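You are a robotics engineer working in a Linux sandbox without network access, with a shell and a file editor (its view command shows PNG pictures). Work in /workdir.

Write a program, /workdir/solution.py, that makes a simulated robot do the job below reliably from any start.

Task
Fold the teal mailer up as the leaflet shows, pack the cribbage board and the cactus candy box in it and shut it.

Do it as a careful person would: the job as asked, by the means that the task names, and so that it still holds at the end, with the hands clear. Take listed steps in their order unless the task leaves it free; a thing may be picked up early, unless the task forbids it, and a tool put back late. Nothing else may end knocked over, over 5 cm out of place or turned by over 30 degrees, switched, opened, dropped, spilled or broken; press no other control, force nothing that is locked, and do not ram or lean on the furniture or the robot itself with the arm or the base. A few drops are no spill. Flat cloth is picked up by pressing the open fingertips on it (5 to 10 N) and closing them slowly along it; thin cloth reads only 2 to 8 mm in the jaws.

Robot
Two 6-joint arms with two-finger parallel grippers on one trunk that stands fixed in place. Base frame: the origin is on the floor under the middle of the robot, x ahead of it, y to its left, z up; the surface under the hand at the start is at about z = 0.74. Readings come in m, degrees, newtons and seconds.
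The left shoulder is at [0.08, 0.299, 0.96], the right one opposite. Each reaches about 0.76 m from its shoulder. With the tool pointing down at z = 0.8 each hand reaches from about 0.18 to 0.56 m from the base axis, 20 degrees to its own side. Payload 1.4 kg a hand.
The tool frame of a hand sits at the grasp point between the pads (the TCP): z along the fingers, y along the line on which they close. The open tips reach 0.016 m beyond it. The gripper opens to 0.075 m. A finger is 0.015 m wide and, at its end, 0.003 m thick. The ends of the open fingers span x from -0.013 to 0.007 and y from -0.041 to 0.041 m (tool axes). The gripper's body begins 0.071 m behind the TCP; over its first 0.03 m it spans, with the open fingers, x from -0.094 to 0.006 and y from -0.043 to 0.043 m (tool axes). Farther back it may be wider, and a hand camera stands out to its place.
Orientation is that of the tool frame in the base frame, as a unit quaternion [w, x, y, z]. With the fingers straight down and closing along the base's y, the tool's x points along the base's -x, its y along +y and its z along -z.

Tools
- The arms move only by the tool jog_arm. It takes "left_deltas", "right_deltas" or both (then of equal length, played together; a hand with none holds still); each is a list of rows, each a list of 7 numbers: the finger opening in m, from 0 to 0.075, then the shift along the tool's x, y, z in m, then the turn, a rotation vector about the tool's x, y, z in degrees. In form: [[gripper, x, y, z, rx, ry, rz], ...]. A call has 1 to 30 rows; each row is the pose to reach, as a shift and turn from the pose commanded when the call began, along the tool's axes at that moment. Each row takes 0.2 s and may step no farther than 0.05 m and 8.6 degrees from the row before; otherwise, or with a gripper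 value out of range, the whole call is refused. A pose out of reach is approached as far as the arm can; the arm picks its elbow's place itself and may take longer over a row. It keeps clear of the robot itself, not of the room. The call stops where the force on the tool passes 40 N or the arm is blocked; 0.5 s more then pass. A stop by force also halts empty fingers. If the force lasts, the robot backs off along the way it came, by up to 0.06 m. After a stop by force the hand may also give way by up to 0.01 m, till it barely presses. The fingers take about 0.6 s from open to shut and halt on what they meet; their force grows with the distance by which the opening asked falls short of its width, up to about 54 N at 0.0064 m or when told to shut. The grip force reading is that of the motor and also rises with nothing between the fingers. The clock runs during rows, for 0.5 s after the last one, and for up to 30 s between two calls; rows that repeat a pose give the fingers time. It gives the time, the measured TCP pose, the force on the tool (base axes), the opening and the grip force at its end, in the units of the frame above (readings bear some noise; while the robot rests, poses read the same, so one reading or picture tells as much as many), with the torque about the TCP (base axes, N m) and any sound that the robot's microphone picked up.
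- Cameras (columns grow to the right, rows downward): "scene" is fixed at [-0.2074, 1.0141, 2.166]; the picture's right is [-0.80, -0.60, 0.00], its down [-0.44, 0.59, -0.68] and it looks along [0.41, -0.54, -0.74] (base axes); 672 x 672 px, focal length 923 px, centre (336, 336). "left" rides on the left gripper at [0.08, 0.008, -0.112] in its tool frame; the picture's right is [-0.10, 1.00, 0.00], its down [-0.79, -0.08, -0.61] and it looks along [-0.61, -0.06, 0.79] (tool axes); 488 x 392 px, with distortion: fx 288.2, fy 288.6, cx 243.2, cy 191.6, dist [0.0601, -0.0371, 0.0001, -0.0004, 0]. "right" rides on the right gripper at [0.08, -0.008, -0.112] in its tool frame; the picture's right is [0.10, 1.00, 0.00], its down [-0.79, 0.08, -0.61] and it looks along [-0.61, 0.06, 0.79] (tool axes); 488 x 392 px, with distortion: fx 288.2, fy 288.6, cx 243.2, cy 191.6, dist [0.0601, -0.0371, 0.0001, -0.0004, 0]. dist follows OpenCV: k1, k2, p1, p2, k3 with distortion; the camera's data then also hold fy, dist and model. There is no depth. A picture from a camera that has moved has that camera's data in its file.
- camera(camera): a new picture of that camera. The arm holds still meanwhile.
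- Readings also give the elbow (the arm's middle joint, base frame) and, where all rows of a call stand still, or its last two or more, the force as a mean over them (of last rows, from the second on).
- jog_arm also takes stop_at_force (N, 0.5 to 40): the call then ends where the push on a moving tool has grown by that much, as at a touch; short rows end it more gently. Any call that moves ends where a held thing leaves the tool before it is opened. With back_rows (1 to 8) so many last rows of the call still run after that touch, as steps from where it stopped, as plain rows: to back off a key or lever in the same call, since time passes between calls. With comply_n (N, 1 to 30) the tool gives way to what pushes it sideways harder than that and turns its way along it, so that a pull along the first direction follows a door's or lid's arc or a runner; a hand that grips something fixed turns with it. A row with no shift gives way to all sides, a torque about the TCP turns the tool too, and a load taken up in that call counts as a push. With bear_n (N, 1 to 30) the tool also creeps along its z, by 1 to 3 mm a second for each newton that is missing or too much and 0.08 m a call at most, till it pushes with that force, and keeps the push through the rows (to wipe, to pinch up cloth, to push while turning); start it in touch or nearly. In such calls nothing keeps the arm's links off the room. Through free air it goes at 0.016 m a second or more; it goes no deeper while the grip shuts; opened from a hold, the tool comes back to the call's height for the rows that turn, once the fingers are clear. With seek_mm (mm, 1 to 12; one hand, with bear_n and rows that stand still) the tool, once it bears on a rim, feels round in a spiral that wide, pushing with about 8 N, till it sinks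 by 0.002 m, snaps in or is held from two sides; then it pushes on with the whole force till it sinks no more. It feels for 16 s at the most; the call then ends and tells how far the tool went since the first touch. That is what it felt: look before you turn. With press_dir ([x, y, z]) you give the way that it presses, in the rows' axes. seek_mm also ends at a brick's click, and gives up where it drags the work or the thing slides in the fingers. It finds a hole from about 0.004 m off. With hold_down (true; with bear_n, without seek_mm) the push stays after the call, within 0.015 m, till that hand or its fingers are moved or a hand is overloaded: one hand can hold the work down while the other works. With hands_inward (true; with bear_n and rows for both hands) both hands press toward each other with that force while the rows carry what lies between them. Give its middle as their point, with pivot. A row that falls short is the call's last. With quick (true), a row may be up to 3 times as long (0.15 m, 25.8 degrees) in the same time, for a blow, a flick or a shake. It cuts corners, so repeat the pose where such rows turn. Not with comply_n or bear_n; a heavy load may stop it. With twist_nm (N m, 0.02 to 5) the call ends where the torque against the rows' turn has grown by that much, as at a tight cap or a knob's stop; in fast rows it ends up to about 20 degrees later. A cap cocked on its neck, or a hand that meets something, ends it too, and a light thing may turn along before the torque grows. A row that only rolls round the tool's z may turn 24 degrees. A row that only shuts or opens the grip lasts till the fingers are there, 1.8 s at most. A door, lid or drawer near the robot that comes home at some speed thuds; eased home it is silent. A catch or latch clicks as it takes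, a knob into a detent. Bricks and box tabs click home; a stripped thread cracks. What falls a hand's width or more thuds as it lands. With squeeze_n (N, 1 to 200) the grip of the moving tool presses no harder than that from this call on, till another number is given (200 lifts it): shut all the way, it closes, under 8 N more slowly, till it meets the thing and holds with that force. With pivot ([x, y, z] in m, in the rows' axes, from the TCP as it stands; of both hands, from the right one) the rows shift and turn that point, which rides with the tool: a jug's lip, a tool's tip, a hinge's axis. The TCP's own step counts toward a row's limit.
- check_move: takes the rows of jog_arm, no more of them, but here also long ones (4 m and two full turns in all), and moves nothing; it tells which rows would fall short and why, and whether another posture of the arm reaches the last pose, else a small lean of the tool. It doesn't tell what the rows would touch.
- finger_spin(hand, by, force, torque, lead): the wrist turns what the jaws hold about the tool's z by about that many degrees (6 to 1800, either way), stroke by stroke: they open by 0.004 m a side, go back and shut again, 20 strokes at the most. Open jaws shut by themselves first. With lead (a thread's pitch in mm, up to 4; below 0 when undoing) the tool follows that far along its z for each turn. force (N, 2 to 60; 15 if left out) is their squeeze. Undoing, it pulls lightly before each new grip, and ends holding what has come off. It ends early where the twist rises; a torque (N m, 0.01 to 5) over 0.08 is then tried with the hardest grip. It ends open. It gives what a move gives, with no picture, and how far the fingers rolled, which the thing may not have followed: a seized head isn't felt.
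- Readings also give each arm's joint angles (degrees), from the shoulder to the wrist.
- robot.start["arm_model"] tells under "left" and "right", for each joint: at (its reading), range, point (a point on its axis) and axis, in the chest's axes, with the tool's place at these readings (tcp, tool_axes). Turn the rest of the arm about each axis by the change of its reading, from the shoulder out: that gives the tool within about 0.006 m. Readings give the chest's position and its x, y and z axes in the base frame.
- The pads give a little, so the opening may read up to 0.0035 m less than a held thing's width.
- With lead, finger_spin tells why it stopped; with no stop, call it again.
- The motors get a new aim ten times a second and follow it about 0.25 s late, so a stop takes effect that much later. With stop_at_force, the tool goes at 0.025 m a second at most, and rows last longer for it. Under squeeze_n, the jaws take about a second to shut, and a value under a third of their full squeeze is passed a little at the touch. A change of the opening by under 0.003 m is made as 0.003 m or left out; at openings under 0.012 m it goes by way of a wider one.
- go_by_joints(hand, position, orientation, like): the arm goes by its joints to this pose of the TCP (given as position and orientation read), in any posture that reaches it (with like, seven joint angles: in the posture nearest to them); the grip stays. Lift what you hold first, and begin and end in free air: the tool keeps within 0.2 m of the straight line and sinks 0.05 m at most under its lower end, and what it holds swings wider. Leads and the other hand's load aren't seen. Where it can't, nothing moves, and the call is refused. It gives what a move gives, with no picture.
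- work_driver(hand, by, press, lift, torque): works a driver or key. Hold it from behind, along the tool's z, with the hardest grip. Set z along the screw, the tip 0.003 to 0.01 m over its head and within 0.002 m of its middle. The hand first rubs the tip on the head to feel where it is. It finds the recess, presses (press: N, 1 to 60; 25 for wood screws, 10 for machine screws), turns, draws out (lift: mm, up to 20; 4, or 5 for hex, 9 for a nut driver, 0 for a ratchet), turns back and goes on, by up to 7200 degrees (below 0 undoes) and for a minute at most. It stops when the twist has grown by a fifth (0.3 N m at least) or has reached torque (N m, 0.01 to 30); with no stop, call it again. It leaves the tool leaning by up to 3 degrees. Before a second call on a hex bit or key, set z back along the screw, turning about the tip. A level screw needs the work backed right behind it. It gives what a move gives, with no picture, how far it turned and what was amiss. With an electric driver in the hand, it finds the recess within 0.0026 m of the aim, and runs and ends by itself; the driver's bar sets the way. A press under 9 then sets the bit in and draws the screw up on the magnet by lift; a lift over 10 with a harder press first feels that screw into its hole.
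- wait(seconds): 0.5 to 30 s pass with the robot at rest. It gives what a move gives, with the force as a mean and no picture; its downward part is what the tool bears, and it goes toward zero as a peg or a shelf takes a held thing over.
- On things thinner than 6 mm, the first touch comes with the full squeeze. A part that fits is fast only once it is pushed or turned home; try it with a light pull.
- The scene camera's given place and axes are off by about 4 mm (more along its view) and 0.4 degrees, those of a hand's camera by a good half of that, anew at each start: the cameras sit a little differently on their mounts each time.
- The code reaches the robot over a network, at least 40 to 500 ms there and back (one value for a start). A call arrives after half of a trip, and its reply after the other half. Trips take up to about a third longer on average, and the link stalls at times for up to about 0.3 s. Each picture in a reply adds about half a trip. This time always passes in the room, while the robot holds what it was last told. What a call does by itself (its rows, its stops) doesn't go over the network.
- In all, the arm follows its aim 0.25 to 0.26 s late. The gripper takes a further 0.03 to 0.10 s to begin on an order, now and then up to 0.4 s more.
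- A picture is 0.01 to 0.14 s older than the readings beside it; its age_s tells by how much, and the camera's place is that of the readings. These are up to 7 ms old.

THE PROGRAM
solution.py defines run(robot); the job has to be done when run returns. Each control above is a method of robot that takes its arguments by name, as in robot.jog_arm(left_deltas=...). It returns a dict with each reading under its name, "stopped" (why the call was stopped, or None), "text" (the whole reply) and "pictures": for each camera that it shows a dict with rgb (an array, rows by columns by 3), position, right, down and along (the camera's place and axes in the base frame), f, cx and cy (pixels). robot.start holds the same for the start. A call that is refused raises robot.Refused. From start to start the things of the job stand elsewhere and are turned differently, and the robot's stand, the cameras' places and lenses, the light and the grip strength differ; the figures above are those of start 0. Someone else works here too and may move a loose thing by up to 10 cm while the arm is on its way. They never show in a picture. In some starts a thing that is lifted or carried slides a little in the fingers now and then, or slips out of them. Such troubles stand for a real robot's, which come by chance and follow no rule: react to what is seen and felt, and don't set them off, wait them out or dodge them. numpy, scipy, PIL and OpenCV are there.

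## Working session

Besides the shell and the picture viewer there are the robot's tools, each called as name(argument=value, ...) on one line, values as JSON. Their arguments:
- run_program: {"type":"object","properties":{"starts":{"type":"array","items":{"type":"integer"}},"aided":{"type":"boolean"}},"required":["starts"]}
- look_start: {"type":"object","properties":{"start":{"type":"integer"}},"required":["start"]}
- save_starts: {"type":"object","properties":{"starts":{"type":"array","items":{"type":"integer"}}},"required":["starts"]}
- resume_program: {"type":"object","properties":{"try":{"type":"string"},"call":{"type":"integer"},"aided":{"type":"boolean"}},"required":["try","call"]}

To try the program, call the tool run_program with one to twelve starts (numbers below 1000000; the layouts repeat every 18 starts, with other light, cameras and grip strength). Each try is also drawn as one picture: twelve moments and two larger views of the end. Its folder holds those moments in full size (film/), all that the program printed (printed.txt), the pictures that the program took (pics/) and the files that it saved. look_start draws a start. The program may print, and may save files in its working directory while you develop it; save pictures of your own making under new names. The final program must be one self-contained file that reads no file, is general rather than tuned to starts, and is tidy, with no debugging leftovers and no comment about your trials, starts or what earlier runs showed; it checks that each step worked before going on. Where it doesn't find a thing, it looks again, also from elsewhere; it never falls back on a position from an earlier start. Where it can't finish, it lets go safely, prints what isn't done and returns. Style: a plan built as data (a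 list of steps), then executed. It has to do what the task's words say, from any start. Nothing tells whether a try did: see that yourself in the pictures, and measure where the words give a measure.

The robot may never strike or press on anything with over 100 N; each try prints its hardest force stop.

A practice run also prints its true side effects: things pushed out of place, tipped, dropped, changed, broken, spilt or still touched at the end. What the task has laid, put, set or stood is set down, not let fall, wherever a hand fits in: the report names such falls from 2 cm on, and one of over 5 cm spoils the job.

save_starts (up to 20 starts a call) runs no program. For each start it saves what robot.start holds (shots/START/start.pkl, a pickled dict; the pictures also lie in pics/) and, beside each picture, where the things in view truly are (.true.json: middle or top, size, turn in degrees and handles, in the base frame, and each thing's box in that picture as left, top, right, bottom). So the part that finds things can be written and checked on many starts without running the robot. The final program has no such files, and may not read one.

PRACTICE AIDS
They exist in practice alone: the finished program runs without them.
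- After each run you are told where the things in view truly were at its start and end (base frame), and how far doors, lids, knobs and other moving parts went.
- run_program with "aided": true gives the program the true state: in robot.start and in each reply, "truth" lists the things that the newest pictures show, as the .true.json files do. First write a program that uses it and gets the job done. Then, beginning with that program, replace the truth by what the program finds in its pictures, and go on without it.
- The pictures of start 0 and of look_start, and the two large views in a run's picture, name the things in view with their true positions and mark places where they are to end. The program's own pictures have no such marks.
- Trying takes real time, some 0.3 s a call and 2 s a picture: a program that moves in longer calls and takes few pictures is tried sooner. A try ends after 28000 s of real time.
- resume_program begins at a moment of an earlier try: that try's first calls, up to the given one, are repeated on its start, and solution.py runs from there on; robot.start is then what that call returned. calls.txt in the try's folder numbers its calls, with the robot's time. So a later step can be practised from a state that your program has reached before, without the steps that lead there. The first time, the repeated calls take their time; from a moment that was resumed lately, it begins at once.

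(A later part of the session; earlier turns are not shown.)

```bash
cd /workdir; sed -n 1,480p src/p4.py
```

```text
# --------------------------------------------------------------------------------------------------- finding the things

NO_FORCE = np.zeros(3)
ASIDE = 335


def rest(hand):
    hand.travel(rest_pose(hand), base=ROOM)


def outlooks(hand):
    """Poses from which a hand's camera sees its half of the table."""
    return [put((x, -310 * hand.side, TABLE + 190), aim(-camera * hand.side, lean))
            for x, camera, lean in ((330, 110, 0), (430, 180, -20), (290, 180, 0), (330, 250, 0), (330, 65, 0))]


def look_around(job, search, hands):
    """Takes pictures from more and more places until `search` finds in them what it seeks."""
    views = []
    for stops in zip(*map(outlooks, hands)):
        for hand, pose in zip(hands, stops):
            hand.travel(pose, base=ROOM)
        views += [job.view(hand) for hand in (*hands, None)]
        if search(views):
            return True
    return False


def survey(job):
    """Finds the mailer, the table's edges, the leaflet's stand and the items."""
    first = [job.view(hand) for hand in (None, job.left, job.right)]
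    job.find_mailer(first, anywhere=True)

    def search(views):
        if len(views) < 6 or not (job.take_in(*views) or job.find_mailer(views, anywhere=True)):
            return False
        views = first + views
        cameras = [job.estimate.camera(view) for view in views]
        job.room.measure(views, cameras)
        for view, camera in zip(views, cameras):
            view.table = job.room.table_in(view, camera)
        return all([job.find_item(item, views) for item in job.items.values()])

    if look_around(job, search, (job.left, job.right)):
        job.done.add('survey')


def seek(job, item):
    """Finds an item that is no longer where it was."""
    hands = job.hands[item.side], job.hands[-item.side]
    if not job.find_item(item, [job.view(hand) for hand in (*hands, None)]):
        if not look_around(job, lambda views: job.find_item(item, views), hands):
            raise Trouble(f'the {item.name} is not to be seen')


# ----------------------------------------------------------------------------------------------------- moving the items

UPRIGHT = (0, 0), (-8, 0), (8, 0)
SLANTED = *UPRIGHT, (0, -8), (0, 8), (0, -14), (0, 14), (-16, 0), (16, 0), (-24, 0), (24, 0), (33, 0), (42, 0)


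def best_grasp(job, item, leans):
    """The strain and the pose, in the item's frame, of the best way to take it across its width."""
    hand, results = job.hands[item.side], []
    for heading in (0, 180):
        for along, across in leans:
            point = max(along - 20, 0), 0, 3 + abs(along) / 8 + abs(across) / 2
            pose = lying(0, 0, heading, 0) @ put(point, aim(0, along, across))
            stages = [[(hand, drawn_back(pose, back), NO_FORCE)] for back in (0, 40, 85)]
            results.append((job.strain(item.pose, stages) + (along / 60) ** 2 + (across / 25) ** 2, pose))
    return min(results, key=lambda result: result[0])


def approach(job, item, choose):
    """Brings a hand near the pose that `choose` gives in the item's frame and makes sure that the item is there."""
    for _ in range(4):
        hand, pose, before = job.hands[item.side], choose(), item.pose
        hand.travel(drawn_back(pose, 85), 75, before)
        if not job.find_item(item, [job.view(hand)], item.floor):
            seek(job, item)
        elif (apart(before, item.pose) < (25, 15)).all():
            return hand, pose
    raise Trouble(f'the {item.name} is not where it seemed to be')


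def check_held(hand, item):
    if abs(hand.opening - item.size[1]) > 5:
        hand.load = None
        hand.go(gap=item.size[1] + 9)
        hand.go(drawn_back(hand.goal(), 70))
        seek(hand.job, item)
        raise Trouble(f'the {item.name} is not in the hand')


def pick_up(job, item, choose):
    """Takes an item; returns the hand and its pose in the item's frame."""
    hand, grasp = approach(job, item, choose)
    hand.go([drawn_back(grasp, 45), drawn_back(grasp, 25)], base=item.pose)
    hand.go(grasp, base=item.pose, speed=10, learn=False)
    hand.go(gap=item.size[1] - 10, hold=4)
    check_held(hand, item)
    hand.load = item, grasp
    hand.go(shift(35 * Z) @ grasp, base=item.pose, speed=15)
    check_held(hand, item)
    return hand, grasp


def set_down(hand, pose):
    """Lowers the item in the hand to that pose in the room and lets go."""
    item, grasp = hand.load
    hand.go(shift(12 * Z) @ pose @ grasp, base=ROOM, speed=20)
    check_held(hand, item)
    hand.go(shift(-2 * Z) @ pose @ grasp, base=ROOM, speed=5, learn=False)
    hand.go(gap=item.size[1] + 9, hold=3)
    item.place, item.floor, hand.load = place_of(pose), pose[2, 3], None
    hand.go(drawn_back(pose @ grasp, 85), base=ROOM)


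def pull_in(job, item):
    """Draws an item that lies too far off to be grasped nearer, with a fingertip on its top."""
    def choose():
        hand = job.hands[item.side]
        inward = unit(apply(inv(item.pose), hand.arm.points[0]) * (1, 1, 0))
        spot = np.r_[np.clip(inward[:2] * (150, 8), (-35, -8), (35, 8)), item.size[2]]
        camera = np.degrees(np.arctan2(inward[1], inward[0]))
        aims = [aim(camera + way, *lean * inward[:2]) for lean in (30, 38, 45, 52, 57) for way in (-90, 90)]
        return min((touch(spot, each, -Z) for each in aims),
                   key=lambda pose: job.strain(item.pose, [[(hand, pose, -6 * Z)]]) + .3 * pose[2, 2])

    hand, pose = approach(job, item, choose)
    pose = item.pose @ pose
    way = unit((np.array([380, -430 * hand.side, 0]) - pose[:3, 3]) * (1, 1, 0))
    hand.contact = np.zeros(3)
    hand.go(shift(15 * Z) @ pose, 0, base=ROOM, hold=3)
    hand.go(pose, force=-6 * Z, base=ROOM, speed=5)
    hand.go([pose, shift(150 * way) @ pose], force=3 * way - 6 * Z, base=ROOM, speed=12)
    hand.go(force=-3 * Z, base=ROOM, hold=0)
    hand.go(shift(60 * Z) @ hand.at(), force=NO_FORCE, base=ROOM)
    item.place[:2] += 150 * way[:2]
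    seek(job, item)


def parking_place(job, item, hand, grasp):
    """A free place beside the room that the mailer needs, where a hand can set an item down with that grasp."""
    room, rim = job.room, block(*np.outer(item.size[:2] + (0, 40), (-.5, 0, .5)), [0])
    blank = apply(job.box, np.insert(OUTLINE[::2, 1:3], 2, 0, 1))
    others = [other for other in job.items.values() if other is not item]

    def crowding(place):
        points = apply(lying(*place), rim)
        margins = [points[:, 0].min() - room.front, room.left - points[:, 1].max(), points[:, 1].min() - room.right,
                   abs(points[:, 1]).min() - ASIDE + 20, room.stand_distance(points).min() - 60,
                   cdist(points, blank).min(), *(other.distance(points).min() for other in others)]
        return shortfall(np.array(margins) / 25) + norm((place - (340, -410 * hand.side, 0)) / (400, 400, 200)) ** 2

    def cost(option):
        place, pose = option
        stages = [[(hand, drawn_back(grasp, back), NO_FORCE)] for back in (0, 85)]
        return crowding(place) + job.strain(pose, stages) + apart(pose, item.pose)[1] / 1000

    places = sorted(block(range(300, 490, 30), -hand.side * np.arange(370, 520, 20), (0, -30, 30)), key=crowding)
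    return min(((place, lying(*place + heading * Z)) for place in places[:30] for heading in (0, 180)), key=cost)[1]


def is_aside(job, item):
    if item.packed or item.place is None:
        return item.packed
    return abs(apply(item.pose, item.shape[0])[:, 1]).min() > ASIDE and best_grasp(job, item, UPRIGHT)[0] < .3


def put_aside(job, item):
    if best_grasp(job, item, SLANTED)[0] > 1.5:
        return pull_in(job, item)
    hand, grasp = pick_up(job, item, lambda: best_grasp(job, item, SLANTED)[1])
    target = parking_place(job, item, hand, grasp)
    hand.travel(shift(35 * Z) @ grasp, base=target)
    set_down(hand, target)
    if not job.find_item(item, [job.view(hand)]):
        seek(job, item)


def pack(job, item):
    """Lays an item in the middle of the mailer, on what is in it already."""
    release(job)
    if best_grasp(job, item, UPRIGHT)[0] > 1:
        return put_aside(job, item)
    floor = CARD + sum(other.size[2] for other in job.items.values() if other.packed)
    hand, grasp = pick_up(job, item, lambda: best_grasp(job, item, UPRIGHT)[1])
    tilt = frame(turn(X, 9), (0, 3, floor + item.size[1] / 2 * np.sin(rad(9))))
    inside = min((tilt @ lying(0, 0, heading, 0) for heading in (0, 180)),
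                 key=lambda pose: -hand.side * (pose @ grasp)[0, 0])
    hand.travel(shift((hand.side * 205, -35, 35 - floor)) @ inside @ grasp)
    hand.go([shift((hand.side * x, -35, z - floor)) @ inside @ grasp for x, z in ((195, 85), (160, 100))])
    check_held(hand, item)
    hand.look()
    hand.go(shift((0, -13, 90 - floor)) @ inside @ grasp)
    set_down(hand, job.box @ inside)
    job.estimate.move_box(4, 2)
    view = job.view(hand)
    job.take_in(view)
    hand.go(shift((hand.side * 150, -35, 20)) @ hand.goal())
    rest(hand)
    if not job.find_item(item, [view], TABLE + floor):
        seek(job, item)


# ---------------------------------------------------------------------------------------------------- sliding the blank

def blank_way(job, goal):
    """Places through which the blank can slide to `goal` without meeting the stand or the items."""
    start, rim = place_of(job.box), np.insert(OUTLINE[::3, 1:3], 2, 0, 1)
    goal = np.r_[goal[:2], start[2] + wrap(goal[2] - start[2])]

    def way(via):
        return np.concatenate([np.linspace(a, b, 2 + int((abs(b - a) / (15, 15, 5)).max()))[1:]
                               for a, b in ((start, via), (via, goal))])

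    def cost(places):
        points = np.array([apply(lying(*place), rim) for place in places])
        gaps = [job.room.stand_distance(points) - 10, *(item.distance(points) for item in job.items.values())]
        astray = places[:, 0] - np.clip(places[:, 0], min(start[0], goal[0]) - 20, max(start[0], 460))
        crowding = sum(shortfall(gap.min(1) / np.clip(gap[-1].min(), 5, 20)) for gap in gaps)
        return len(places) + 20 * crowding + astray @ astray / 200

    detours = job.random.normal(0, (50, 50, abs(goal[2] - start[2]) / 2), (80, 3)) * np.linspace(0, 1.5, 80)[:, None]
    return np.r_[[start], min(map(way, (start + goal) / 2 + detours), key=cost)]


def sliding_lean(hand, points):
    """A hand that slides the blank leans toward its shoulder, the more the farther it reaches."""
    inward = (hand.arm.points[0] - points)[..., :2]
    return unit(inward) * np.clip((norm(inward, axis=-1, keepdims=True) - 420) / 4, 0, 30)


def sliding_spots(job, way):
    """The spots of the blank on which the two hands can press for most of the way, and that part of the way."""
    grid = block(range(-195, 200, 26), range(-39, 260, 26), [CARD])
    spots = grid[np.min([outside(panel, grid) for name, panel in PANELS.items() if 'front' not in name], 0) < -12]
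    tracks = np.array([apply(lying(*place), spots) for place in way])
    free = (tracks[..., 0] > job.room.front + 25) & (job.room.stand_distance(tracks) > 110)
    reaches = [norm((tracks - hand.arm.points[0])[..., :2], axis=2) for hand in (job.left, job.right)]
    nearest = [282 + job.room.berth - 2.8 * sliding_lean(hand, tracks)[..., 0] for hand in (job.left, job.right)]
    left, right = (free & (reach > 220) & (reach < 540) & (tracks[..., 0] > x) for reach, x in zip(reaches, nearest))
    fits = left[:, :, None] & right[:, None] & (tracks[:, :, None, 1] - tracks[:, None, :, 1] > 190)
    counts = np.cumprod(fits, 0).sum(0)
    balance = np.minimum(cdist(spots, spots), 280) - norm(spots[:, None] + spots - 80 * Y, axis=2) / 2
    stretch = np.add.outer(*(np.maximum(reach[0] - 420, 0) for reach in reaches))
    pair = np.unravel_index((counts + (balance - stretch) / 300).argmax(), counts.shape)
    if counts[pair] < 2:
        raise Trouble('the blank is out of reach')
    return dict(zip((job.left, job.right), spots[list(pair)])), way[:counts[pair]]


def slide_blank(job):
    """Slides the blank with two fingertips toward the place where its front wall is lifted."""
    spots, way = sliding_spots(job, blank_way(job, pinch_place(job)))

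    def at(hand, place, height=0):
        point = apply(lying(*place), spots[hand] + height * Z)
        return put(point, aim(180 + 10 * hand.side, *sliding_lean(hand, point)))

    def pushes(hand):
        steps = np.diff([at(hand, place)[:3, 3] for place in way], axis=0)
        return np.r_[steps[:1], steps] / np.maximum(norm(np.r_[steps[:1], steps], axis=1), 3)[:, None] * 3.6 - 6 * Z

    for hand in spots:
        if hand.gap:
            rest(hand)
    for hand in spots:
        hand.contact = np.zeros(3)
        hand.travel(at(hand, way[0], 50), 0, ROOM)
    for hand in spots:
        hand.look(needed=True)
    way = way + np.outer(np.linspace(1, 0, len(way)), (place_of(job.box) - way[0] + 180) % 360 - 180)
    job.send(*(hand.plan(at(hand, way[0], 5), base=ROOM) for hand in spots))
    job.send(*(hand.plan(at(hand, way[0]), force=-6 * Z, base=ROOM, speed=5) for hand in spots))
    spots = {hand: np.r_[hand.point()[:2], CARD] for hand in spots}
    job.send(*(hand.plan([at(hand, place) for place in way], force=pushes(hand), base=ROOM, rows=2) for hand in spots))
    job.send(*(hand.plan(hand.at(), force=-6 * Z, base=ROOM, hold=0) for hand in spots))
    was, now = (np.array(points)[:, :2] @ (1, 1j) for points in
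                (list(spots.values()), [hand.at()[:3, 3] for hand in spots]))
    spin = unit(np.diff(now) / np.diff(was))[0]
    middle = now.mean() - spin * was.mean()
    job.estimate.move_box(10, 4, (middle.real, middle.imag, np.angle(spin, deg=True)))
    job.send(*(hand.plan(shift(70 * Z) @ hand.at(), force=NO_FORCE, base=ROOM) for hand in spots))
    job.inspect((job.left, job.right, None), {})


# --------------------------------------------------------------------------------------------------- holding the mailer

class Grip(namedtuple('Grip', 'crease x height lean camera')):
    """A way to hold the mailer, by a wall or its ear, with the fingers on its faces."""

    def at(self, angle):
        """The hand's pose when the wall stands at that angle."""
        way = 1 if self.crease == 'back' else -1
        hinge = frame(turn(X, way * (angle - 90)), (0, way * HALF_WIDTH, CARD / 2))
        return hinge @ put((self.x, 0, self.height), aim(self.camera, self.lean))


def wall_grip(side, x, height, lean):
    return Grip('front', side * x, height, side * lean, 90 - 90 * side)


def ear_grip(side):
    return Grip('back', side * 109, 37, side * 30, 90 + 90 * side)


def take_hold(hand, grip):
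    job = hand.job

    def angle():
        return np.clip(job.angles[grip.crease] + 6 * (grip.crease == 'back'), 58, 90)

    hand.contact = np.zeros(3)
    hand.travel(drawn_back(grip.at(angle()), 65), 30)
    hand.look(needed=True)
    hand.go(drawn_back(grip.at(angle()), 50))
    hand.go(grip.at(angle()), speed=18)
    hand.go(gap=0, hold=3)
    hand.grip, hand.bend = grip, angle()
    hand.contact = apply(inv(grip.at(90)), (np.clip(grip.x, -40, 40), grip.at(90)[1, 3], 0))
    if not 1 < hand.opening < 4.5:
        raise Trouble(f'the {hand.name} hand has missed the {grip.crease} wall')


def bent(hand, angle):
    """The pose in which a hand has the wall that it holds at that angle."""
    return hand.grip.at(angle) @ inv(hand.grip.at(hand.bend)) @ hand.goal()


def carry(hand, place):
    """Slides the mailer to a place by the wall in the hand, which ends upright."""
    job, start = hand.job, hand.job.box
    end = lying(*place, start[2, 3])
    hand.go(force=-1.5 * Z, hold=0)
    hand.go([blend(start, end, t) @ bent(hand, (1 - t) * hand.bend + t * 90) for t in (.25, .5, .75, 1)],
            base=ROOM, speed=14, rate=4)
    hand.bend = 90
    job.estimate.move_box(6, 3, place)
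    if hand.grip.crease not in job.estimate.fixed:
        job.estimate.expect(hand.grip.crease, 90, 4)
    hand.look()


def let_go(hand):
    job, crease = hand.job, hand.grip.crease
    if hand.force.any():
        hand.go(force=NO_FORCE, hold=0)
    hand.go(gap=30, hold=2)
    hand.grip = None
    hand.go(drawn_back(hand.goal(), 70))
    job.estimate.move_box(3, 1.5)
    if crease not in job.estimate.fixed:
        job.estimate.expect(crease, 80, 8)


def release(job, stages=(), usual=(350, 20, -90)):
    """Leaves the mailer standing free at a place that suits those stages."""
    for hand in job.hands.values():
        if hand.grip:
            carry(hand, job.best_place(usual, [[(hand, hand.goal(), NO_FORCE)], *stages], [(0, -HALF_WIDTH)]))
            let_go(hand)
            hand.look()
            rest(hand)


def station(holder, grip, usual, keys, supports=()):
    """Has one hand hold the mailer down at a place that suits the other hand's key poses and forces."""
    job, held = holder.job, (holder, grip.at(90), -5 * Z)
    if holder.grip != grip:
        release(job, [[held], [(holder, drawn_back(grip.at(80), 65), NO_FORCE)]])
        take_hold(holder, grip)
    stages = [[held, (holder.other, *key)] for key in keys]
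    carry(holder, job.best_place(usual, stages, [(0, -HALF_WIDTH), *supports]))
    holder.go(force=-5 * Z, hold=0)


def tilted(pose, degrees):
    """A pose that rides with the mailer when that is tipped about the left or right edge of its base."""
    edge, tip = np.sign(degrees) * HALF_LENGTH * X, turn(Y, degrees)
    return frame(tip, edge - tip @ edge) @ pose


def pushing(angles, name, x, y, orientation, force):
    """The pose and the force with which the shut fingertips push on a spot of a panel's outer face."""
    normal = panel_frame(angles, name)[:3, 2]
    return touch(on_panel(angles, name, x, y), orientation, normal), force * normal


def lifting(angles, name, edge, inward, reach, orientation, force):
    """The same for fingers that lie under a panel's edge, their tips `reach` beyond it."""
    axes, along = panel_frame(angles, name)[:3, :3], orientation[:, 2]
    point = on_panel(angles, name, *edge) + reach * (along if along @ axes[:, 2] < 0 else axes @ inward)
    return touch(point, orientation, axes[:, 2]), force * axes[:, 2]


def follow(hand, keys, gap=None, **options):
    """Moves a hand through key poses, each with its force."""
    hand.go([pose for pose, _ in keys], gap, [force for _, force in keys], **options)


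def outcomes(crease, expected, doubt, others):
    return [{crease: (expected, doubt)}, *({crease: (angle, 10)} for angle in others)]


# -------------------------------------------------------------------------------------------------- front and back wall

PINCH_X = -25


def heel(gap):
    """The outer face of the finger that stands on the base."""
    return (gap / 2 + 3) * Y


def on_heel(y, roll, gap, height=CARD, lean=0):
    return put((PINCH_X, y, height), aim(180, lean, roll), heel(gap))


def pinch_place(job):
    stages = [[(job.left, on_heel(-40, roll, 60), -19 * Z)] for roll in (-22, 0, 40)]
    return job.best_place((378, 60, -66), stages, [(PINCH_X, -RIM - 8)])


def is_in_place(job):
    angle = job.angles['front']
    return angle > 45 or (apart(job.box, lying(*pinch_place(job))) < ((18, 6) if angle < 5 else (45, 12))).all()


def roll_up(hand, y, rolls, gaps, lean):
    """Rolls the hand about the finger on the base while the jaws close, so that the other finger lifts the wall."""
    hand.contact = heel(gaps[0])
    for part in np.linspace(0, 1, 7)[1:].reshape(3, 2):
        widths = np.interp(part, (0, 1), gaps)
        hand.go([on_heel(y - 4 * t, np.interp(t, (0, 1), rolls), width + 2, lean=lean * t)
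                 for t, width in zip(part, widths)], widths, torque=-400 * X, rate=2.5)
    y = hand.point(heel(gaps[1] + 2))[1]
    hand.go(on_heel(y, rolls[1] - 22, gaps[1] + 2), force=-8 * Z, torque=NO_FORCE, hold=0)
    hand.go(on_heel(y + 2, rolls[1] - 22, 75), 75, hold=2)
    hand.go(on_heel(y + 4, 0, 75, CARD + 8), force=NO_FORCE)


def stand_on_base(hand, behind, force):
    y = behind + 3 - HALF_WIDTH
    hand.contact = heel(75)
    hand.go(on_heel(y, -1, 75, CARD + 4), 75)
    hand.go(on_heel(y, -1, 75), force=-force * Z, speed=5, hold=0)
    return y


def over_front_wall(job):
    """Brings the left hand over the front wall, unless it is there."""
    hand, above = job.left, on_heel(-37, -1, 75, 30)
    if (apart(hand.goal(), above) > (35, 10)).any():
        if job.right.point()[0] < 200:
            rest(job.right)
        hand.travel(shift(30 * Z) @ above, 75)
        hand.look(needed=True)
        hand.go(above)
        hand.look(needed=True)
    return hand


def pinch_flat_wall(hand):
    """One finger pushes against the flat wall's edge, while the other stands on the base."""
    def at_edge(y, z):
        return put((PINCH_X, y - RIM, z), aim(180, 0, -4), hand.contact)

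    hand.contact = -37.5 * Y
    hand.go(at_edge(-6, 5), 75)
    hand.look()
    hand.go(at_edge(-6, -1), force=-2 * Z, speed=5, hold=0)
    hand.go(at_edge(9, -1), force=(0, 2, -2), speed=5)
    y, hand.contact = hand.point(heel(75))[1], 28 * Y
    hand.go(on_heel(y, -2.3, 75), force=-19 * Z, hold=0)
    hand.go(force=(0, 5, -19), hold=0)
    hand.go(on_heel(y, -2.3, 75), 69, hold=2)
```

```bash
cd /workdir; sed -n 480,960p src/p4.py
```

```text
    hand.go(on_heel(y, -2.3, 75), 69, hold=2)
    roll_up(hand, y - 2, (-2.3, 28), (69, 61), 0)
    hand.job.estimate.move_box(0, 0, place_of(hand.job.box @ shift(6 * Y)))


def pinch_front_wall(job):
    """Lifts the front wall by its edge. Each stroke leaves it higher; after one that slips, the next is firmer."""
    hand = over_front_wall(job)
    angle, push = job.angles['front'], 6 if job.firmly else 3
    if angle < (11 if job.firmly else 5):
        pinch_flat_wall(hand)
    else:
        y, gap = stand_on_base(hand, 8 + push, 18), WALL * np.cos(rad(angle)) + 6
        hand.go(force=(0, push, -18), hold=0)
        hand.go(on_heel(y - 1, -1, gap + 2), gap, hold=3)
        roll_up(hand, y - 2, (0, 40), (gap, gap - 11), -8)
    job.estimate.move_box(4, 2)
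    job.inspect((hand, job.right), {'front': (angle + 11, 9)})
    job.firmly = job.angles['front'] < angle + 2.5 and not job.firmly


def raise_front_wall(job):
    """Shuts the jaws on the slanting front wall, which turns it upright."""
    hand = over_front_wall(job)
    y, gap = stand_on_base(hand, 7, 15), WALL * np.cos(rad(job.angles['front'])) + 7
    hand.go(on_heel(y, -1, gap), gap, hold=2)
    for part in np.linspace(0, 1, 7)[1:].reshape(3, 2):
        hand.go([on_heel(4.5 - HALF_WIDTH, 2 + 8 * t, gap * (1 - t) + 3) for t in part], gap * (1 - part),
                speed=3, hold=2)
    crease, hand.contact = np.array([PINCH_X, -HALF_WIDTH, CARD / 2]), np.zeros(3)
    hand.go(put(crease, aim(180, 0, 21), 3 * Z), force=-10 * Z, torque=-400 * X, rate=2.5)
    hand.go(put(crease, aim(180), 3 * Z), force=-5 * Z, torque=NO_FORCE, rate=2.5)
    hand.go(gap=30, hold=3)
    hand.go(put(crease + 80 * Z, aim(180)), force=NO_FORCE)
    job.estimate.move_box(8, 3, place_of(job.box @ shift(5 * Y)))
    job.inspect((hand, job.right), *outcomes('front', 58, 8, [35]))


def overbend(hand, grip, usual, top, stages, supports=(), **options):
    """Bends a wall far beyond upright and waits, so that it springs back no farther than nearly upright."""
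    job = hand.job
    release(job)
    take_hold(hand, grip)
    stages = [*stages, *([(hand, grip.at(angle), NO_FORCE)] for angle in (90, top))]
    carry(hand, job.best_place(usual, stages, [(0, -HALF_WIDTH), *supports]))
    poses = [bent(hand, angle) for angle in (85, *np.linspace(90, top, 5)[1:])]
    hand.go(poses[1:], rate=4, **options)
    job.wait(12)
    hand.go(poses[-2::-1], force=NO_FORCE, torque=NO_FORCE, rate=4)
    let_go(hand)
    job.estimate.move_box(5, 3)
    job.inspect((hand, hand.other), *outcomes(grip.crease, 81, 6, [60]))


def back_wall_keys():
    """The left fingertip's way from under the tuck flap, down the lid, to the back wall's outer face."""
    keys = []
    for k, (back, lid, y, force) in enumerate([(25, 12, 0, .5), (42, 18, 0, .5), (58, 16, 195, 1), (70, 10, 150, 1),
                                               (80, 5, 103, 2.5), (102, 0, 103, 2.5)], 1):
        angles, t = {'back': back, 'lid': lid}, min(1, k / 4)
        orientation = aim(290 - 28 * t, 6 * t - 57, 34 * t - 18)
        pose, push = (pushing(angles, 'lid' if y > RIM else 'back', -60, y, orientation, force) if y else
                      lifting(angles, 'flap', (-72.6, 224), X, 26, orientation, force))
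        keys.append((shift(3 * Z) @ pose, push))
    return keys


def beside_flap(x, z, y=228):
    return touch((x, y, z), aim(290, -57, -18), -Z)


def back_wall_stages(job):
    keys = [(beside_flap(-110, 4), NO_FORCE), (beside_flap(-48, 4), NO_FORCE), *back_wall_keys()[1::2]]
    return [[(job.right, wall_grip(1, 30, 5, 0).at(90), -22 * Z), (job.left, *key)] for key in keys]


def set_front_wall(job):
    overbend(job.left, wall_grip(-1, 30, 19.5, 14), (375, 60, -68), 143, back_wall_stages(job), [(30, -HALF_WIDTH)],
             force=-2 * Z, torque=-150 * X)


def raise_back_wall(job):
    """One hand tips the blank, then presses its base down, while the other gets under the lid and sweeps it up."""
    left, right, keys = job.left, job.right, back_wall_keys()
    left.contact = np.zeros(3)
    left.travel(beside_flap(-190, 70, 215), 0)
    take_hold(right, wall_grip(1, 30, 22, 0))
    carry(right, job.best_place((375, 60, -68), back_wall_stages(job), [(30, -HALF_WIDTH)]))
    left.look()
    held = right.goal()
    if job.angles['back'] < 15:
        job.send(right.plan(tilted(held, 11), rate=3), left.plan(beside_flap(-110, 30)))
        left.go([beside_flap(-95, 4), beside_flap(-48, 4)], speed=15)
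        right.go(tilted(held, 1), rate=3)
        job.estimate.move_box(4, 2, place_of(job.box @ lying(5, 0, -1, 0)))
    else:
        left.go([beside_flap(-110, 4), beside_flap(-48, 4)], speed=15)
    right.contact, right.grip = -18 * Y, None
    right.go(put((30, -33, 14), aim(0, 0, -2), right.contact), 30, hold=2)
    right.go(put((30, -33, CARD), aim(0, 0, -2), right.contact), speed=6, hold=0, learn=False)
    right.go(force=-22 * Z, hold=0)
    follow(left, keys, speed=15)
    job.wait(4)
    away = [frame(keys[-1][0][:3, :3], point) for point in ((-62, 76, 52), (-150, 135, 80))]
    left.go(away, force=NO_FORCE, speed=20)
    right.go([put(right.point() + step, aim(0, 0, -2)) for step in ((0, -4, 10), (0, -10, 85))], 40, NO_FORCE)
    job.estimate.move_box(6, 3)
    job.estimate.expect('front', 82, 6)
    job.estimate.expect('lid', 0, 2)
    job.inspect((right, left, None), *outcomes('back', 52, 8, [0, 25]))
    rest(right)


def set_back_wall(job):
    overbend(job.left, ear_grip(-1), (380, 20, -90), 143, [])


# ------------------------------------------------------------------------------------------------------- ears and wings

def between(angle, angles, values):
    return [np.interp(angle, angles, column) for column in np.transpose(values)]


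def fold_in(hand, name, key, grip, usual, top, seconds):
    """Pushes an ear or a wing far beyond its place and waits there. `key` gives pose and force for each angle."""
    job, hand.contact = hand.job, np.zeros(3)
    start = min(job.angles[name], 60) - 20
    station(hand.other, grip, usual, [(drawn_back(key(start)[0], 60), NO_FORCE), *map(key, (start, 62, 110, top))])
    hand.travel(drawn_back(key(start)[0], 70), 0)
    hand.look(needed=True)
    hand.go([drawn_back(key(start)[0], 45), key(start)[0]], speed=20)
    job.estimate.expect(name, 60, 40)
    for part in np.array_split(np.linspace(start + 20, top, 10), 3):
        follow(hand, [key(angle) for angle in part], speed=10)
    job.wait(seconds)
    hand.go([key(angle)[0] for angle in (125, 100, 75)] + [drawn_back(key(70)[0], 70)], force=NO_FORCE, speed=15)
    job.inspect((hand, hand.other, None), *outcomes(name, 88, 7, [60, 30, 0]))
    rest(hand)


def holding(side):
    """The grip on the front wall with which the other hand keeps the mailer while that side is worked on."""
    return wall_grip(-1, 55, 32, 33) if side > 0 else wall_grip(1, 40, 40, 35)


def fold_ear(job, side, wall):
    hand, way = job.hands[side], 1 if wall == 'back' else -1
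    name = f'{hand.name} {wall} ear'
    aims = {'front': ((340, -10, -28), (320, -26, -10), (312, -36, -2)),
            'back': ((250, -54, 3), (280, -52, -7), (339, -26, -24))}[wall]
    usual = {'right back ear': (350, -40, -98), 'right front ear': (360, -30, -78),
             'left back ear': (380, 50, -92), 'left front ear': (380, 50, -100)}[name]

    def key(angle):
        force = np.interp(angle, (0, 25, 50, 85), (0, 3, 3, 1.5))
        return pushing({**job.angles, name: angle}, name, side * 122, way * (HALF_WIDTH + 22),
                       hand.aim(*between(angle, (-10, 65, 148), aims)), force)

    fold_in(hand, name, key, holding(side), usual, 148, 6)


def fold_wing(job, side):
    hand = job.hands[side]
    name, aims = f'{hand.name} wing', ((226, -35, -7), (264, -39, -15), (268, -42, -36))

    def key(angle):
        lid = np.interp(angle, (-5, 20, 45, 75, 110, 142), (0, 13, 21, 19, 6, -2))
        return pushing({'back': 90, 'lid': lid, name: angle}, name, side * 119, RIM + 58,
                       hand.aim(*between(angle, (-20, 60, 150), aims)), np.interp(angle, (0, 40, 140), (0, 2.5, 3)))

    usual = (335, -85, -64) if side > 0 else (325, 79, -114)
    fold_in(hand, name, key, wall_grip(-side, 40, 40, 35), usual, 150, 8)


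# ------------------------------------------------------------------------------------------------------- the side walls

def side_angles(hand, outer, top, inner):
    return {f'{hand.name} outer': outer, f'{hand.name} top': top, f'{hand.name} inner': inner}


def side_states(hand):
    """How a side flap can be after it has been rolled: with its tab in the slot, sprung back, or fallen."""
    return [side_angles(hand, *state) for state in
            (((90, 3), (75, 10), (105, 10)), ((52, 10), (50, 10), (62, 12)), ((20, 12), (3, 5), (3, 5)))]


def expect_side(hand, *beliefs):
    for crease, belief in side_angles(hand, *beliefs).items():
        hand.job.estimate.expect(crease, *belief)


def look_at_side(hand, *beliefs):
    expect_side(hand, *beliefs)
    hand.job.estimate.move_box(5, 3)
    hand.look()


def under_side(hand, x, z):
    return touch((hand.side * x, -8, z), hand.aim(270, -52, 0), -Z)


def lifting_side(hand, outer, bow):
    t = np.clip((outer - 30) / 60, 0, 1)
    return lifting(side_angles(hand, outer, bow, bow), f'{hand.name} inner', (hand.side * 219.5, -8), -hand.side * X,
                   25, hand.aim(270, 17 * t - 52, -28 * t), .8)


def rolling_side(hand, angle, lean):
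    """The pose and the force of the inner finger on the inner wall, when that is bent by an angle in all."""
    angles, wall = side_angles(hand, 90, angle / 2, angle / 2), f'{hand.name} inner'
    pose = put(on_panel(angles, wall, hand.side * 195, -3, -1.5), hand.aim(270, -lean, -32), hand.side * 26.5 * Y)
    return pose, 1.5 * panel_frame(angles, wall)[:3, 2]


def astride(hand, x, z, lean, gap):
    """The pose with the outer fingertip at x and z, and the other one toward the middle of the mailer."""
    return put((hand.side * x, -3, z), hand.aim(270, -lean, -32), -hand.side * gap / 2 * Y)


def raise_flat_side(hand):
    """The other hand tips the mailer, so that a fingertip gets under the side flap and sweeps it up and over."""
    job, holder = hand.job, hand.other
    hand.travel(under_side(hand, 250, 60), 0)
    hand.look(needed=True)
    held = holder.goal()
    job.send(holder.plan(tilted(held, -7 * hand.side), force=NO_FORCE, rate=3), hand.plan(under_side(hand, 238, 20)))
    hand.go([under_side(hand, 235, 4), under_side(hand, 197, 4)], speed=15)
    holder.go(held, force=-5 * Z, rate=3)
    expect_side(hand, *[(45, 30)] * 3)
    follow(hand, [lifting_side(hand, outer, min(outer / 5, 11)) for outer in range(15, 91, 15)], speed=15)
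    look_at_side(hand, (90, 5), (10, 8), (10, 8))
    hand.contact = hand.side * 26.5 * Y
    hand.go(rolling_side(hand, 30, 35)[0], [50], speed=4, hold=2)
    follow(hand, [rolling_side(hand, *key) for key in ((50, 35), (70, 33), (90, 25))], speed=10)


def raise_bent_side(hand):
    """The outer finger pushes a side flap that has sprung back upright again."""
    start = astride(hand, 102 + 36 / np.tan(rad(hand.job.angles[f'{hand.name} outer'])), 36, 35, 65)
    hand.travel(drawn_back(start, 70), 65)
    hand.look(needed=True)
    expect_side(hand, *[(60, 30)] * 3)
    hand.go([drawn_back(start, 50), start, astride(hand, 90.5, 40, 35, 65)], speed=10)


def hold_for_side(hand):
    """Till one side is locked, the other hand has to keep the back wall upright, or its ear would be in the way."""
    keys = [(under_side(hand, 238, 4), NO_FORCE), lifting_side(hand, 45, 9), lifting_side(hand, 90, 11),
            rolling_side(hand, 70, 33), (astride(hand, 84.5, 12, 0, 0), NO_FORCE)]
    grip, usual = (ear_grip(-1), (375, 50, -90)) if hand.side > 0 else (holding(hand.side), (380, 30, -95))
    station(hand.other, grip, usual, keys, [(hand.side * 197, -8), (hand.side * HALF_LENGTH, -20)])
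    hand.contact = np.zeros(3)


def rock_side(hand):
    """Rocks the double wall between jaws that are just as wide as it is thick, so that its tab finds the slot."""
    for _ in range(4):
        hand.go([astride(hand, 90.5, 20, 0, 13)], [13], speed=3, hold=3)
        hand.go(gap=9.5, hold=5)
        hand.go([astride(hand, 84.5, z, lean, 0) for z, lean in ((20, -4), (16, 4), (12, 0))], speed=3, rate=2)
        if 9.1 < hand.opening < 10.2:
            break
    hand.go(gap=26, hold=2)
    hand.go([shift(75 * Z) @ hand.goal(), shift(75 * Z) @ drawn_back(hand.goal(), 40)])
    hand.job.done.add(('tab seated', hand.side))
    inspect_side(hand)
    rest(hand)


def roll_side(job, side):
    """Rolls a side flap over the ears between the fingers."""
    hand = job.hands[side]
    hold_for_side(hand)
    (raise_flat_side if job.angles[f'{hand.name} outer'] < 30 else raise_bent_side)(hand)
    hand.contact = side * 26.5 * Y
    look_at_side(hand, (90, 5), (60, 20), (35, 20))
    for z, lean in ((40, 15), (28, 6), (20, 0)):
        hand.go(astride(hand, 90.5, z, lean, 50), [50], -1.5 * Z, speed=10)
    hand.contact, job.sounds = np.zeros(3), ''
    hand.go([astride(hand, 90.5, 20, 0, gap) for gap in (42, 34)], (42, 34), NO_FORCE, speed=3, hold=3)
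    look_at_side(hand, (90, 5), (85, 10), (68, 10))
    hand.go([astride(hand, 90.5, 20, 0, gap) for gap in (26, 18)], (26, 18), speed=3, hold=3)
    rock_side(hand)


def seat_tab(job, side):
    """Takes a rolled side wall whose tab stands beside the slot between the fingers again."""
    hand = job.hands[side]
    hold_for_side(hand)
    hand.travel(astride(hand, 84.5, 95, 0, 0), 28)
    hand.look(needed=True)
    hand.go(astride(hand, 84.5, 20, 0, 0), speed=12)
    hand.go(gap=18, hold=3)
    rock_side(hand)


def press_tab(job, side):
    """Presses on the top of a side wall whose tab is in its slot, so that the tab clicks and goes right home."""
    hand = job.hands[side]

    def over(z):
        return put((side * 80, 0, z), hand.aim(180, 0, -20))

    hand.contact = np.zeros(3)
    if side < 0:
        release(job, [[(hand, over(z), -16 * Z)] for z in (68, 110)])
    hand.travel(over(105), 0)
    inspect_side(hand)
    for force in 16, 19:
        if is_rolled(job, side):
            hand.go(over(80))
            hand.go(over(68), speed=6, hold=0, learn=False)
            hand.go(force=-force * Z, hold=3)
            hand.go(over(110), force=NO_FORCE)
            inspect_side(hand)
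    if is_locked(job, side):
        job.done.add(('tab pressed', side))
    else:
        job.done.discard(('tab seated', side))
    rest(hand)


def inspect_side(hand):
    """Notes the click of a tab, and looks at how the side wall stands."""
    job = hand.job
    if 'click' in job.sounds:
        job.sounds, ears = '', {f'{hand.name} {wall} ear': 90 for wall in ('front', 'back')}
        for crease, angle in {**side_angles(hand, 90, 88, 91), **ears, 'front': 89, 'back': 89}.items():
            job.estimate.fix(crease, angle)
    if is_locked(job, hand.side):
        hand.look()
    else:
        job.inspect((hand, hand.other, None), *side_states(hand))


def is_locked(job, side):
    return f'{job.hands[side].name} top' in job.estimate.fixed


def is_seated(job, side):
    return is_locked(job, side) or ('tab seated', side) in job.done


def is_pressed(job, side):
    return ('tab pressed', side) in job.done


def is_rolled(job, side):
    outer, top, inner = (job.angles[crease] for crease in side_angles(job.hands[side], 0, 0, 0))
    return is_locked(job, side) or outer > 78 and top + inner > 145


# -------------------------------------------------------------------------------------------------------------- the lid

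def lid_frame(lid):
    return panel_frame({'back': 90, 'lid': lid}, 'lid')


def flap_point(lid, flap, *point):
    return on_panel({'back': 90, 'lid': lid, 'flap': flap}, 'flap', *point)


def lid_aim(roll, lean):
    return turn(X, roll) @ aim(180, -lean)


def bearing(force, slant):
    """A force downward, slanted toward the back."""
    return -force * turn(X, slant) @ Z


def on_flap(lid, flap, roll):
    return put(flap_point(lid, flap, -30, 247, CARD / 2), lid_aim(roll, 12))


def fork(lid, flap, roll, gap, off=0):
    """The pose with the near fingertip on the tuck flap."""
    return put(flap_point(lid, flap, -10, 249, -off), lid_aim(roll, 10), (0, -gap / 2, 1.2))


def lid_stages(job):
    poses = on_flap(0, 0, 18), on_flap(8, 70, 78), fork(0, 65, 6, 70, 30), fork(12, 134, -11, 28), fork(70, 134, 47, 28)
    return [[(job.left, pose, -3 * Z)] for pose in poses]


def crease_flap(job):
    """Takes the tuck flap by its faces and rolls it forward, bearing down so that the mailer stays."""
    hand = job.left
    release(job, lid_stages(job), (372, 50, -92))
    lid, flap = job.angles['lid'], job.angles['flap']
    hand.contact = np.zeros(3)
    hand.travel(drawn_back(on_flap(lid, flap, lid + flap + 18), 45), 45)
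    hand.look(needed=True)
    hand.go(on_flap(lid, flap, lid + flap + 7))
    hand.go(gap=0, hold=3)
    if not 1 < hand.opening < 4.5:
        raise Trouble('the hand has missed the tuck flap')
    job.estimate.expect('flap', 40, 25)
    hand.go([on_flap(lid, flap, lid + flap) for lid, flap in ((5, 12), (7, 28), (8, 48), (8, 70))],
            force=bearing(3, 10), speed=12, rate=4)
    job.wait(8)
    hand.go([on_flap(4, 52, 56), on_flap(0, 36, 36)], force=NO_FORCE, speed=12, rate=4)

    def far_finger(lid, flap, roll, off=0):
        return put(flap_point(lid, flap, -25, 248, -off), lid_aim(roll, 12), (0, 22, 1.5))

    hand.contact = 22 * Y
    hand.go(gap=26, hold=2)
    hand.go(far_finger(0, 36, 36, 4), [44], speed=6, hold=2)
    hand.go(far_finger(0, 36, 10, 1), rate=4)
    follow(hand, [(far_finger(*key[:3]), bearing(*key[3:])) for key in (
        (11, 42, 8, 3, 5), (18, 52, 10, 4.5, 20), (21, 65, 15, 5, 27), (22, 80, 22, 5.3, 26), (20, 95, 20, 5.5, 24),
        (18, 108, 16, 5.8, 24))], speed=6)
    job.wait(8)
    hand.go([far_finger(12, 80, 14), far_finger(5, 60, 12, 8), far_finger(5, 60, 12, 35)], force=NO_FORCE, speed=12)
    job.estimate.move_box(3, 1.5)
    job.estimate.expect('lid', 3, 4)
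    job.inspect((hand, job.right, None), *outcomes('flap', 64, 8, [40, 15]))


def lid_under_finger(hand):
    """The lid's angle, and the distance from its hinge, where the far fingertip touches it."""
    _, y, z = hand.point(hand.opening / 2 * Y) - (0, HALF_WIDTH, WALL + CARD / 2)
    return np.degrees(np.arctan2(-y, z)) + 1.5, np.hypot(y, z)


def fold_flap_under(hand):
    """The near finger pushes the tuck flap down; then the jaws fold it against the lid."""
    job = hand.job
    hand.contact = -20 * Y
    hand.travel(shift(30 * Z) @ fork(job.angles['lid'], job.angles['flap'], 6, 70, 3), 70)
    hand.look(needed=True)
    lid, flap = min(job.angles['lid'], 55), job.angles['flap']
    hand.go([fork(lid, flap, 6, 70, 10), fork(lid, flap, 6, 70, 3)], speed=8)
    job.estimate.expect('lid', 45, 40)
    job.estimate.expect('flap', 90, 30)
    lid = max(lid, 12)
    for keys in (((max(flap, 88), 18, 66, 3, 12), (max(flap, 106), 14, 60, 3.6, 20)),
                 ((110, 8, 47, 3.6, 20), (112, 4, 37, 3.5, 20)),
                 ((120, 0, 34, 3, 15), (127, 0, 31, 2.5, 8), (134, 0, 28, 2, 0))):
        follow(hand, [(fork(lid, flap, lid / 2 - 17 + roll, gap), bearing(*force)) for flap, roll, gap, *force in keys],
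               [key[2] for key in keys], speed=4, rate=3, hold=3)


def shut_lid(job):
    """Folds the tuck flap under between the fingers, swings it in behind the front wall and presses the lid down."""
    hand = job.left
    release(job)
    fold_flap_under(hand)
    lid = lid_under_finger(hand)[0]
    held = inv(job.box @ lid_frame(lid)) @ hand.at()
    hand.contact = 14 * Y
    while lid < 85 and (short := 69 - lid_under_finger(hand)[0]) > 2:
        before, lid = lid, lid + min(short, 45)
        hand.go([lid_frame(angle) @ held for angle in np.linspace(before, lid, 4)[1:]], force=bearing(3, 18), speed=8)
    spot = apply(hand.goal(), (0, 14, 1.5))
    hand.contact = 30 * Y
    hand.go([put(spot, lid_aim(roll, 10), (0, gap / 2, 1.5)) for roll, gap in ((32, 34), (16, 48), (2, 70))],
            [34, 48, 70], bearing(3, -5), speed=4, rate=3, hold=2)
    job.estimate.move_box(5, 2)
    job.estimate.expect('lid', 67, 7)
    job.estimate.expect('flap', 105, 7)
    hand.look()
    radius = max(lid_under_finger(hand)[1], 58)
    hand.go([put(apply(lid_frame(lid), (-10, RIM + radius, 0)), lid_aim(0, 10), (0, 35, 1.5)) for lid in (80, 89)],
            force=-4 * Z, speed=6)
    hand.go(force=-12 * Z, hold=3)
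    job.wait(3)
    hand.go(shift(80 * Z) @ hand.goal(), force=NO_FORCE, speed=10)
    hand.travel(viewpoint((0, -10, 45), aim(180, -20), 290))
    job.estimate.move_box(4, 2)
    job.inspect((hand, job.right, None), {'back': (91, 1), 'lid': (90, 3), 'flap': (88, 3)},
                {'lid': (62, 10), 'flap': (105, 10)}, *({'lid': (lid, 10), 'flap': (80, 15)} for lid in (10, 40)))
    rest(hand)
```

```bash
cd /workdir; cat src/p5.py; cat src/build.py; cat src/ed.py; ls src
```

```text
# ------------------------------------------------------------------------------------------------------------- the plan

Step = namedtuple('Step', 'name action test tries', defaults=[5])


def stands(crease, angle, slack=0):
    """The test that a crease has got to an angle and has since not sunk below it by more than `slack`."""
    def test(job):
        if job.angles[crease] >= angle:
            job.done.add((crease, angle))
        return (crease, angle) in job.done and job.angles[crease] >= angle - slack

    return test


def item_step(words, name, action, test):
    return Step(words.format(name), lambda job: action(job, job.items[name]), lambda job: test(job, job.items[name]), 8)


def side_step(words, side, action, test):
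    return Step(words, lambda job: action(job, side), lambda job: test(job, side), 6)


def side_steps(side, name):
    def ear(wall):
        folded = stands(f'{name} {wall} ear', 76, 8)
        return Step(f'fold the {name} {wall} ear in', lambda job: fold_ear(job, side, wall),
                    lambda job: is_rolled(job, side) or folded(job))

    return [ear('back'), ear('front'), side_step(f'roll the {name} side wall over', side, roll_side, is_rolled),
            side_step(f'work the {name} tab into its slot', side, seat_tab, is_seated),
            side_step(f'press the {name} tab home', side, press_tab, is_pressed)]


ITEMS = 'cribbage board', 'candy box'
PLAN = [
    Step('find the mailer and the items', survey, lambda job: 'survey' in job.done, 2),
    *(item_step('put the {} aside', name, put_aside, is_aside) for name in ITEMS),
    Step('slide the blank into place', slide_blank, is_in_place, 16),
    Step('lift the front wall', pinch_front_wall, stands('front', 40), 30),
    Step('raise the front wall', raise_front_wall, stands('front', 52)),
    Step('make the front wall stay up', set_front_wall, stands('front', 72, 14)),
    Step('raise the back wall', raise_back_wall, stands('back', 38)),
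    Step('make the back wall stay up', set_back_wall, stands('back', 70, 14)),
    *side_steps(1, 'right'),
    *side_steps(-1, 'left'),
    *(item_step('pack the {}', name, pack, lambda job, item: item.packed) for name in ITEMS),
    Step("fold the lid's left wing in", lambda job: fold_wing(job, -1), stands('left wing', 80)),
    Step("fold the lid's right wing in", lambda job: fold_wing(job, 1), stands('right wing', 80)),
    Step('bend the tuck flap', crease_flap, stands('flap', 45)),
    Step('shut the lid', shut_lid, stands('lid', 84)),
]


def clear_hands(job):
    """Sets down what the hands hold, lets go of the mailer and takes the hands away."""
    for hand in sorted(job.hands.values(), key=lambda hand: bool(hand.grip)):
        hand.go(hand.at(), force=NO_FORCE, torque=NO_FORCE, base=ROOM, learn=False)
        if hand.load:
            item, grasp = hand.load
            check_held(hand, item)
            hand.travel(shift(35 * Z) @ grasp, base=item.pose)
            set_down(hand, item.pose)
        elif hand.grip:
            let_go(hand)
        elif hand.at()[2, 3] < TABLE + 150:
            hand.go(gap=max(hand.gap, min(hand.opening + 25, 75) * (hand.opening > 1)), hold=2)
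            hand.go(drawn_back(hand.goal(), 70), speed=15)
    for hand in job.hands.values():
        rest(hand)


def recover(job):
    """Clears the hands and finds out how the mailer is now."""
    clear_hands(job)
    job.estimate.move_box(10, 5)
    unsure = [crease for crease in CREASES if job.estimate.doubt(crease) > 20]
    job.inspect((job.left, job.right, None), *({crease: (angle, 12) for crease in unsure} for angle in (0, 30, 60, 90)))


def work(job):
    """Always does the first step whose result is missing. Returns the steps that are left when one keeps failing."""
    tries = dict.fromkeys(PLAN, 0)
    while step := next((step for step in PLAN if not step.test(job)), None):
        if tries[step] == step.tries:
            break
        tries[step] += 1
        print(step.name)
        try:
            step.action(job)
        except Trouble as trouble:
            print(f'  {trouble}')
            attempt(recover, job)
    return PLAN[PLAN.index(step):] if step else []


def attempt(action, job):
    for _ in range(3):
        try:
            return action(job)
        except Trouble as trouble:
            print(f'  {trouble}')


def run(robot):
    job = Job(robot)
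    left = work(job)
    attempt(clear_hands, job)
    print('not done: ' + '; '.join(step.name for step in left) if left else 'the mailer is packed and shut')
import sys
s=''.join(open(f'/workdir/src/p{k}.py').read() for k in(1,2,3,4,5))
if sys.argv[1:]:
    s+=open('/workdir/src/devwrap.py').read()
    if len(sys.argv)>2: s+=f'DEV.update({sys.argv[2]})\n'
    if len(sys.argv)>3: s+=open(sys.argv[3]).read()
compile(s,'solution.py','exec'); open('/workdir/solution.py','w').write(s); print(len(s.splitlines()),'lines')
def sub(f,a,b,n=1):
    f='/workdir/src/'+f+'.py'; s=open(f).read(); assert s.count(a)>=1,(f,a); assert n==0 or s.count(a)==n,(f,a,s.count(a)); open(f,'w').write(s.replace(a,b))
build.py
devwrap.py
dry.py
ed.py
h_fix.py
h_pinch.py
h_press.py
h_probe.py
h_tab.py
p1.py
p2.py
p3.py
p4.py
p5.py
replay.py
t_mask.py
t_survey.py
```

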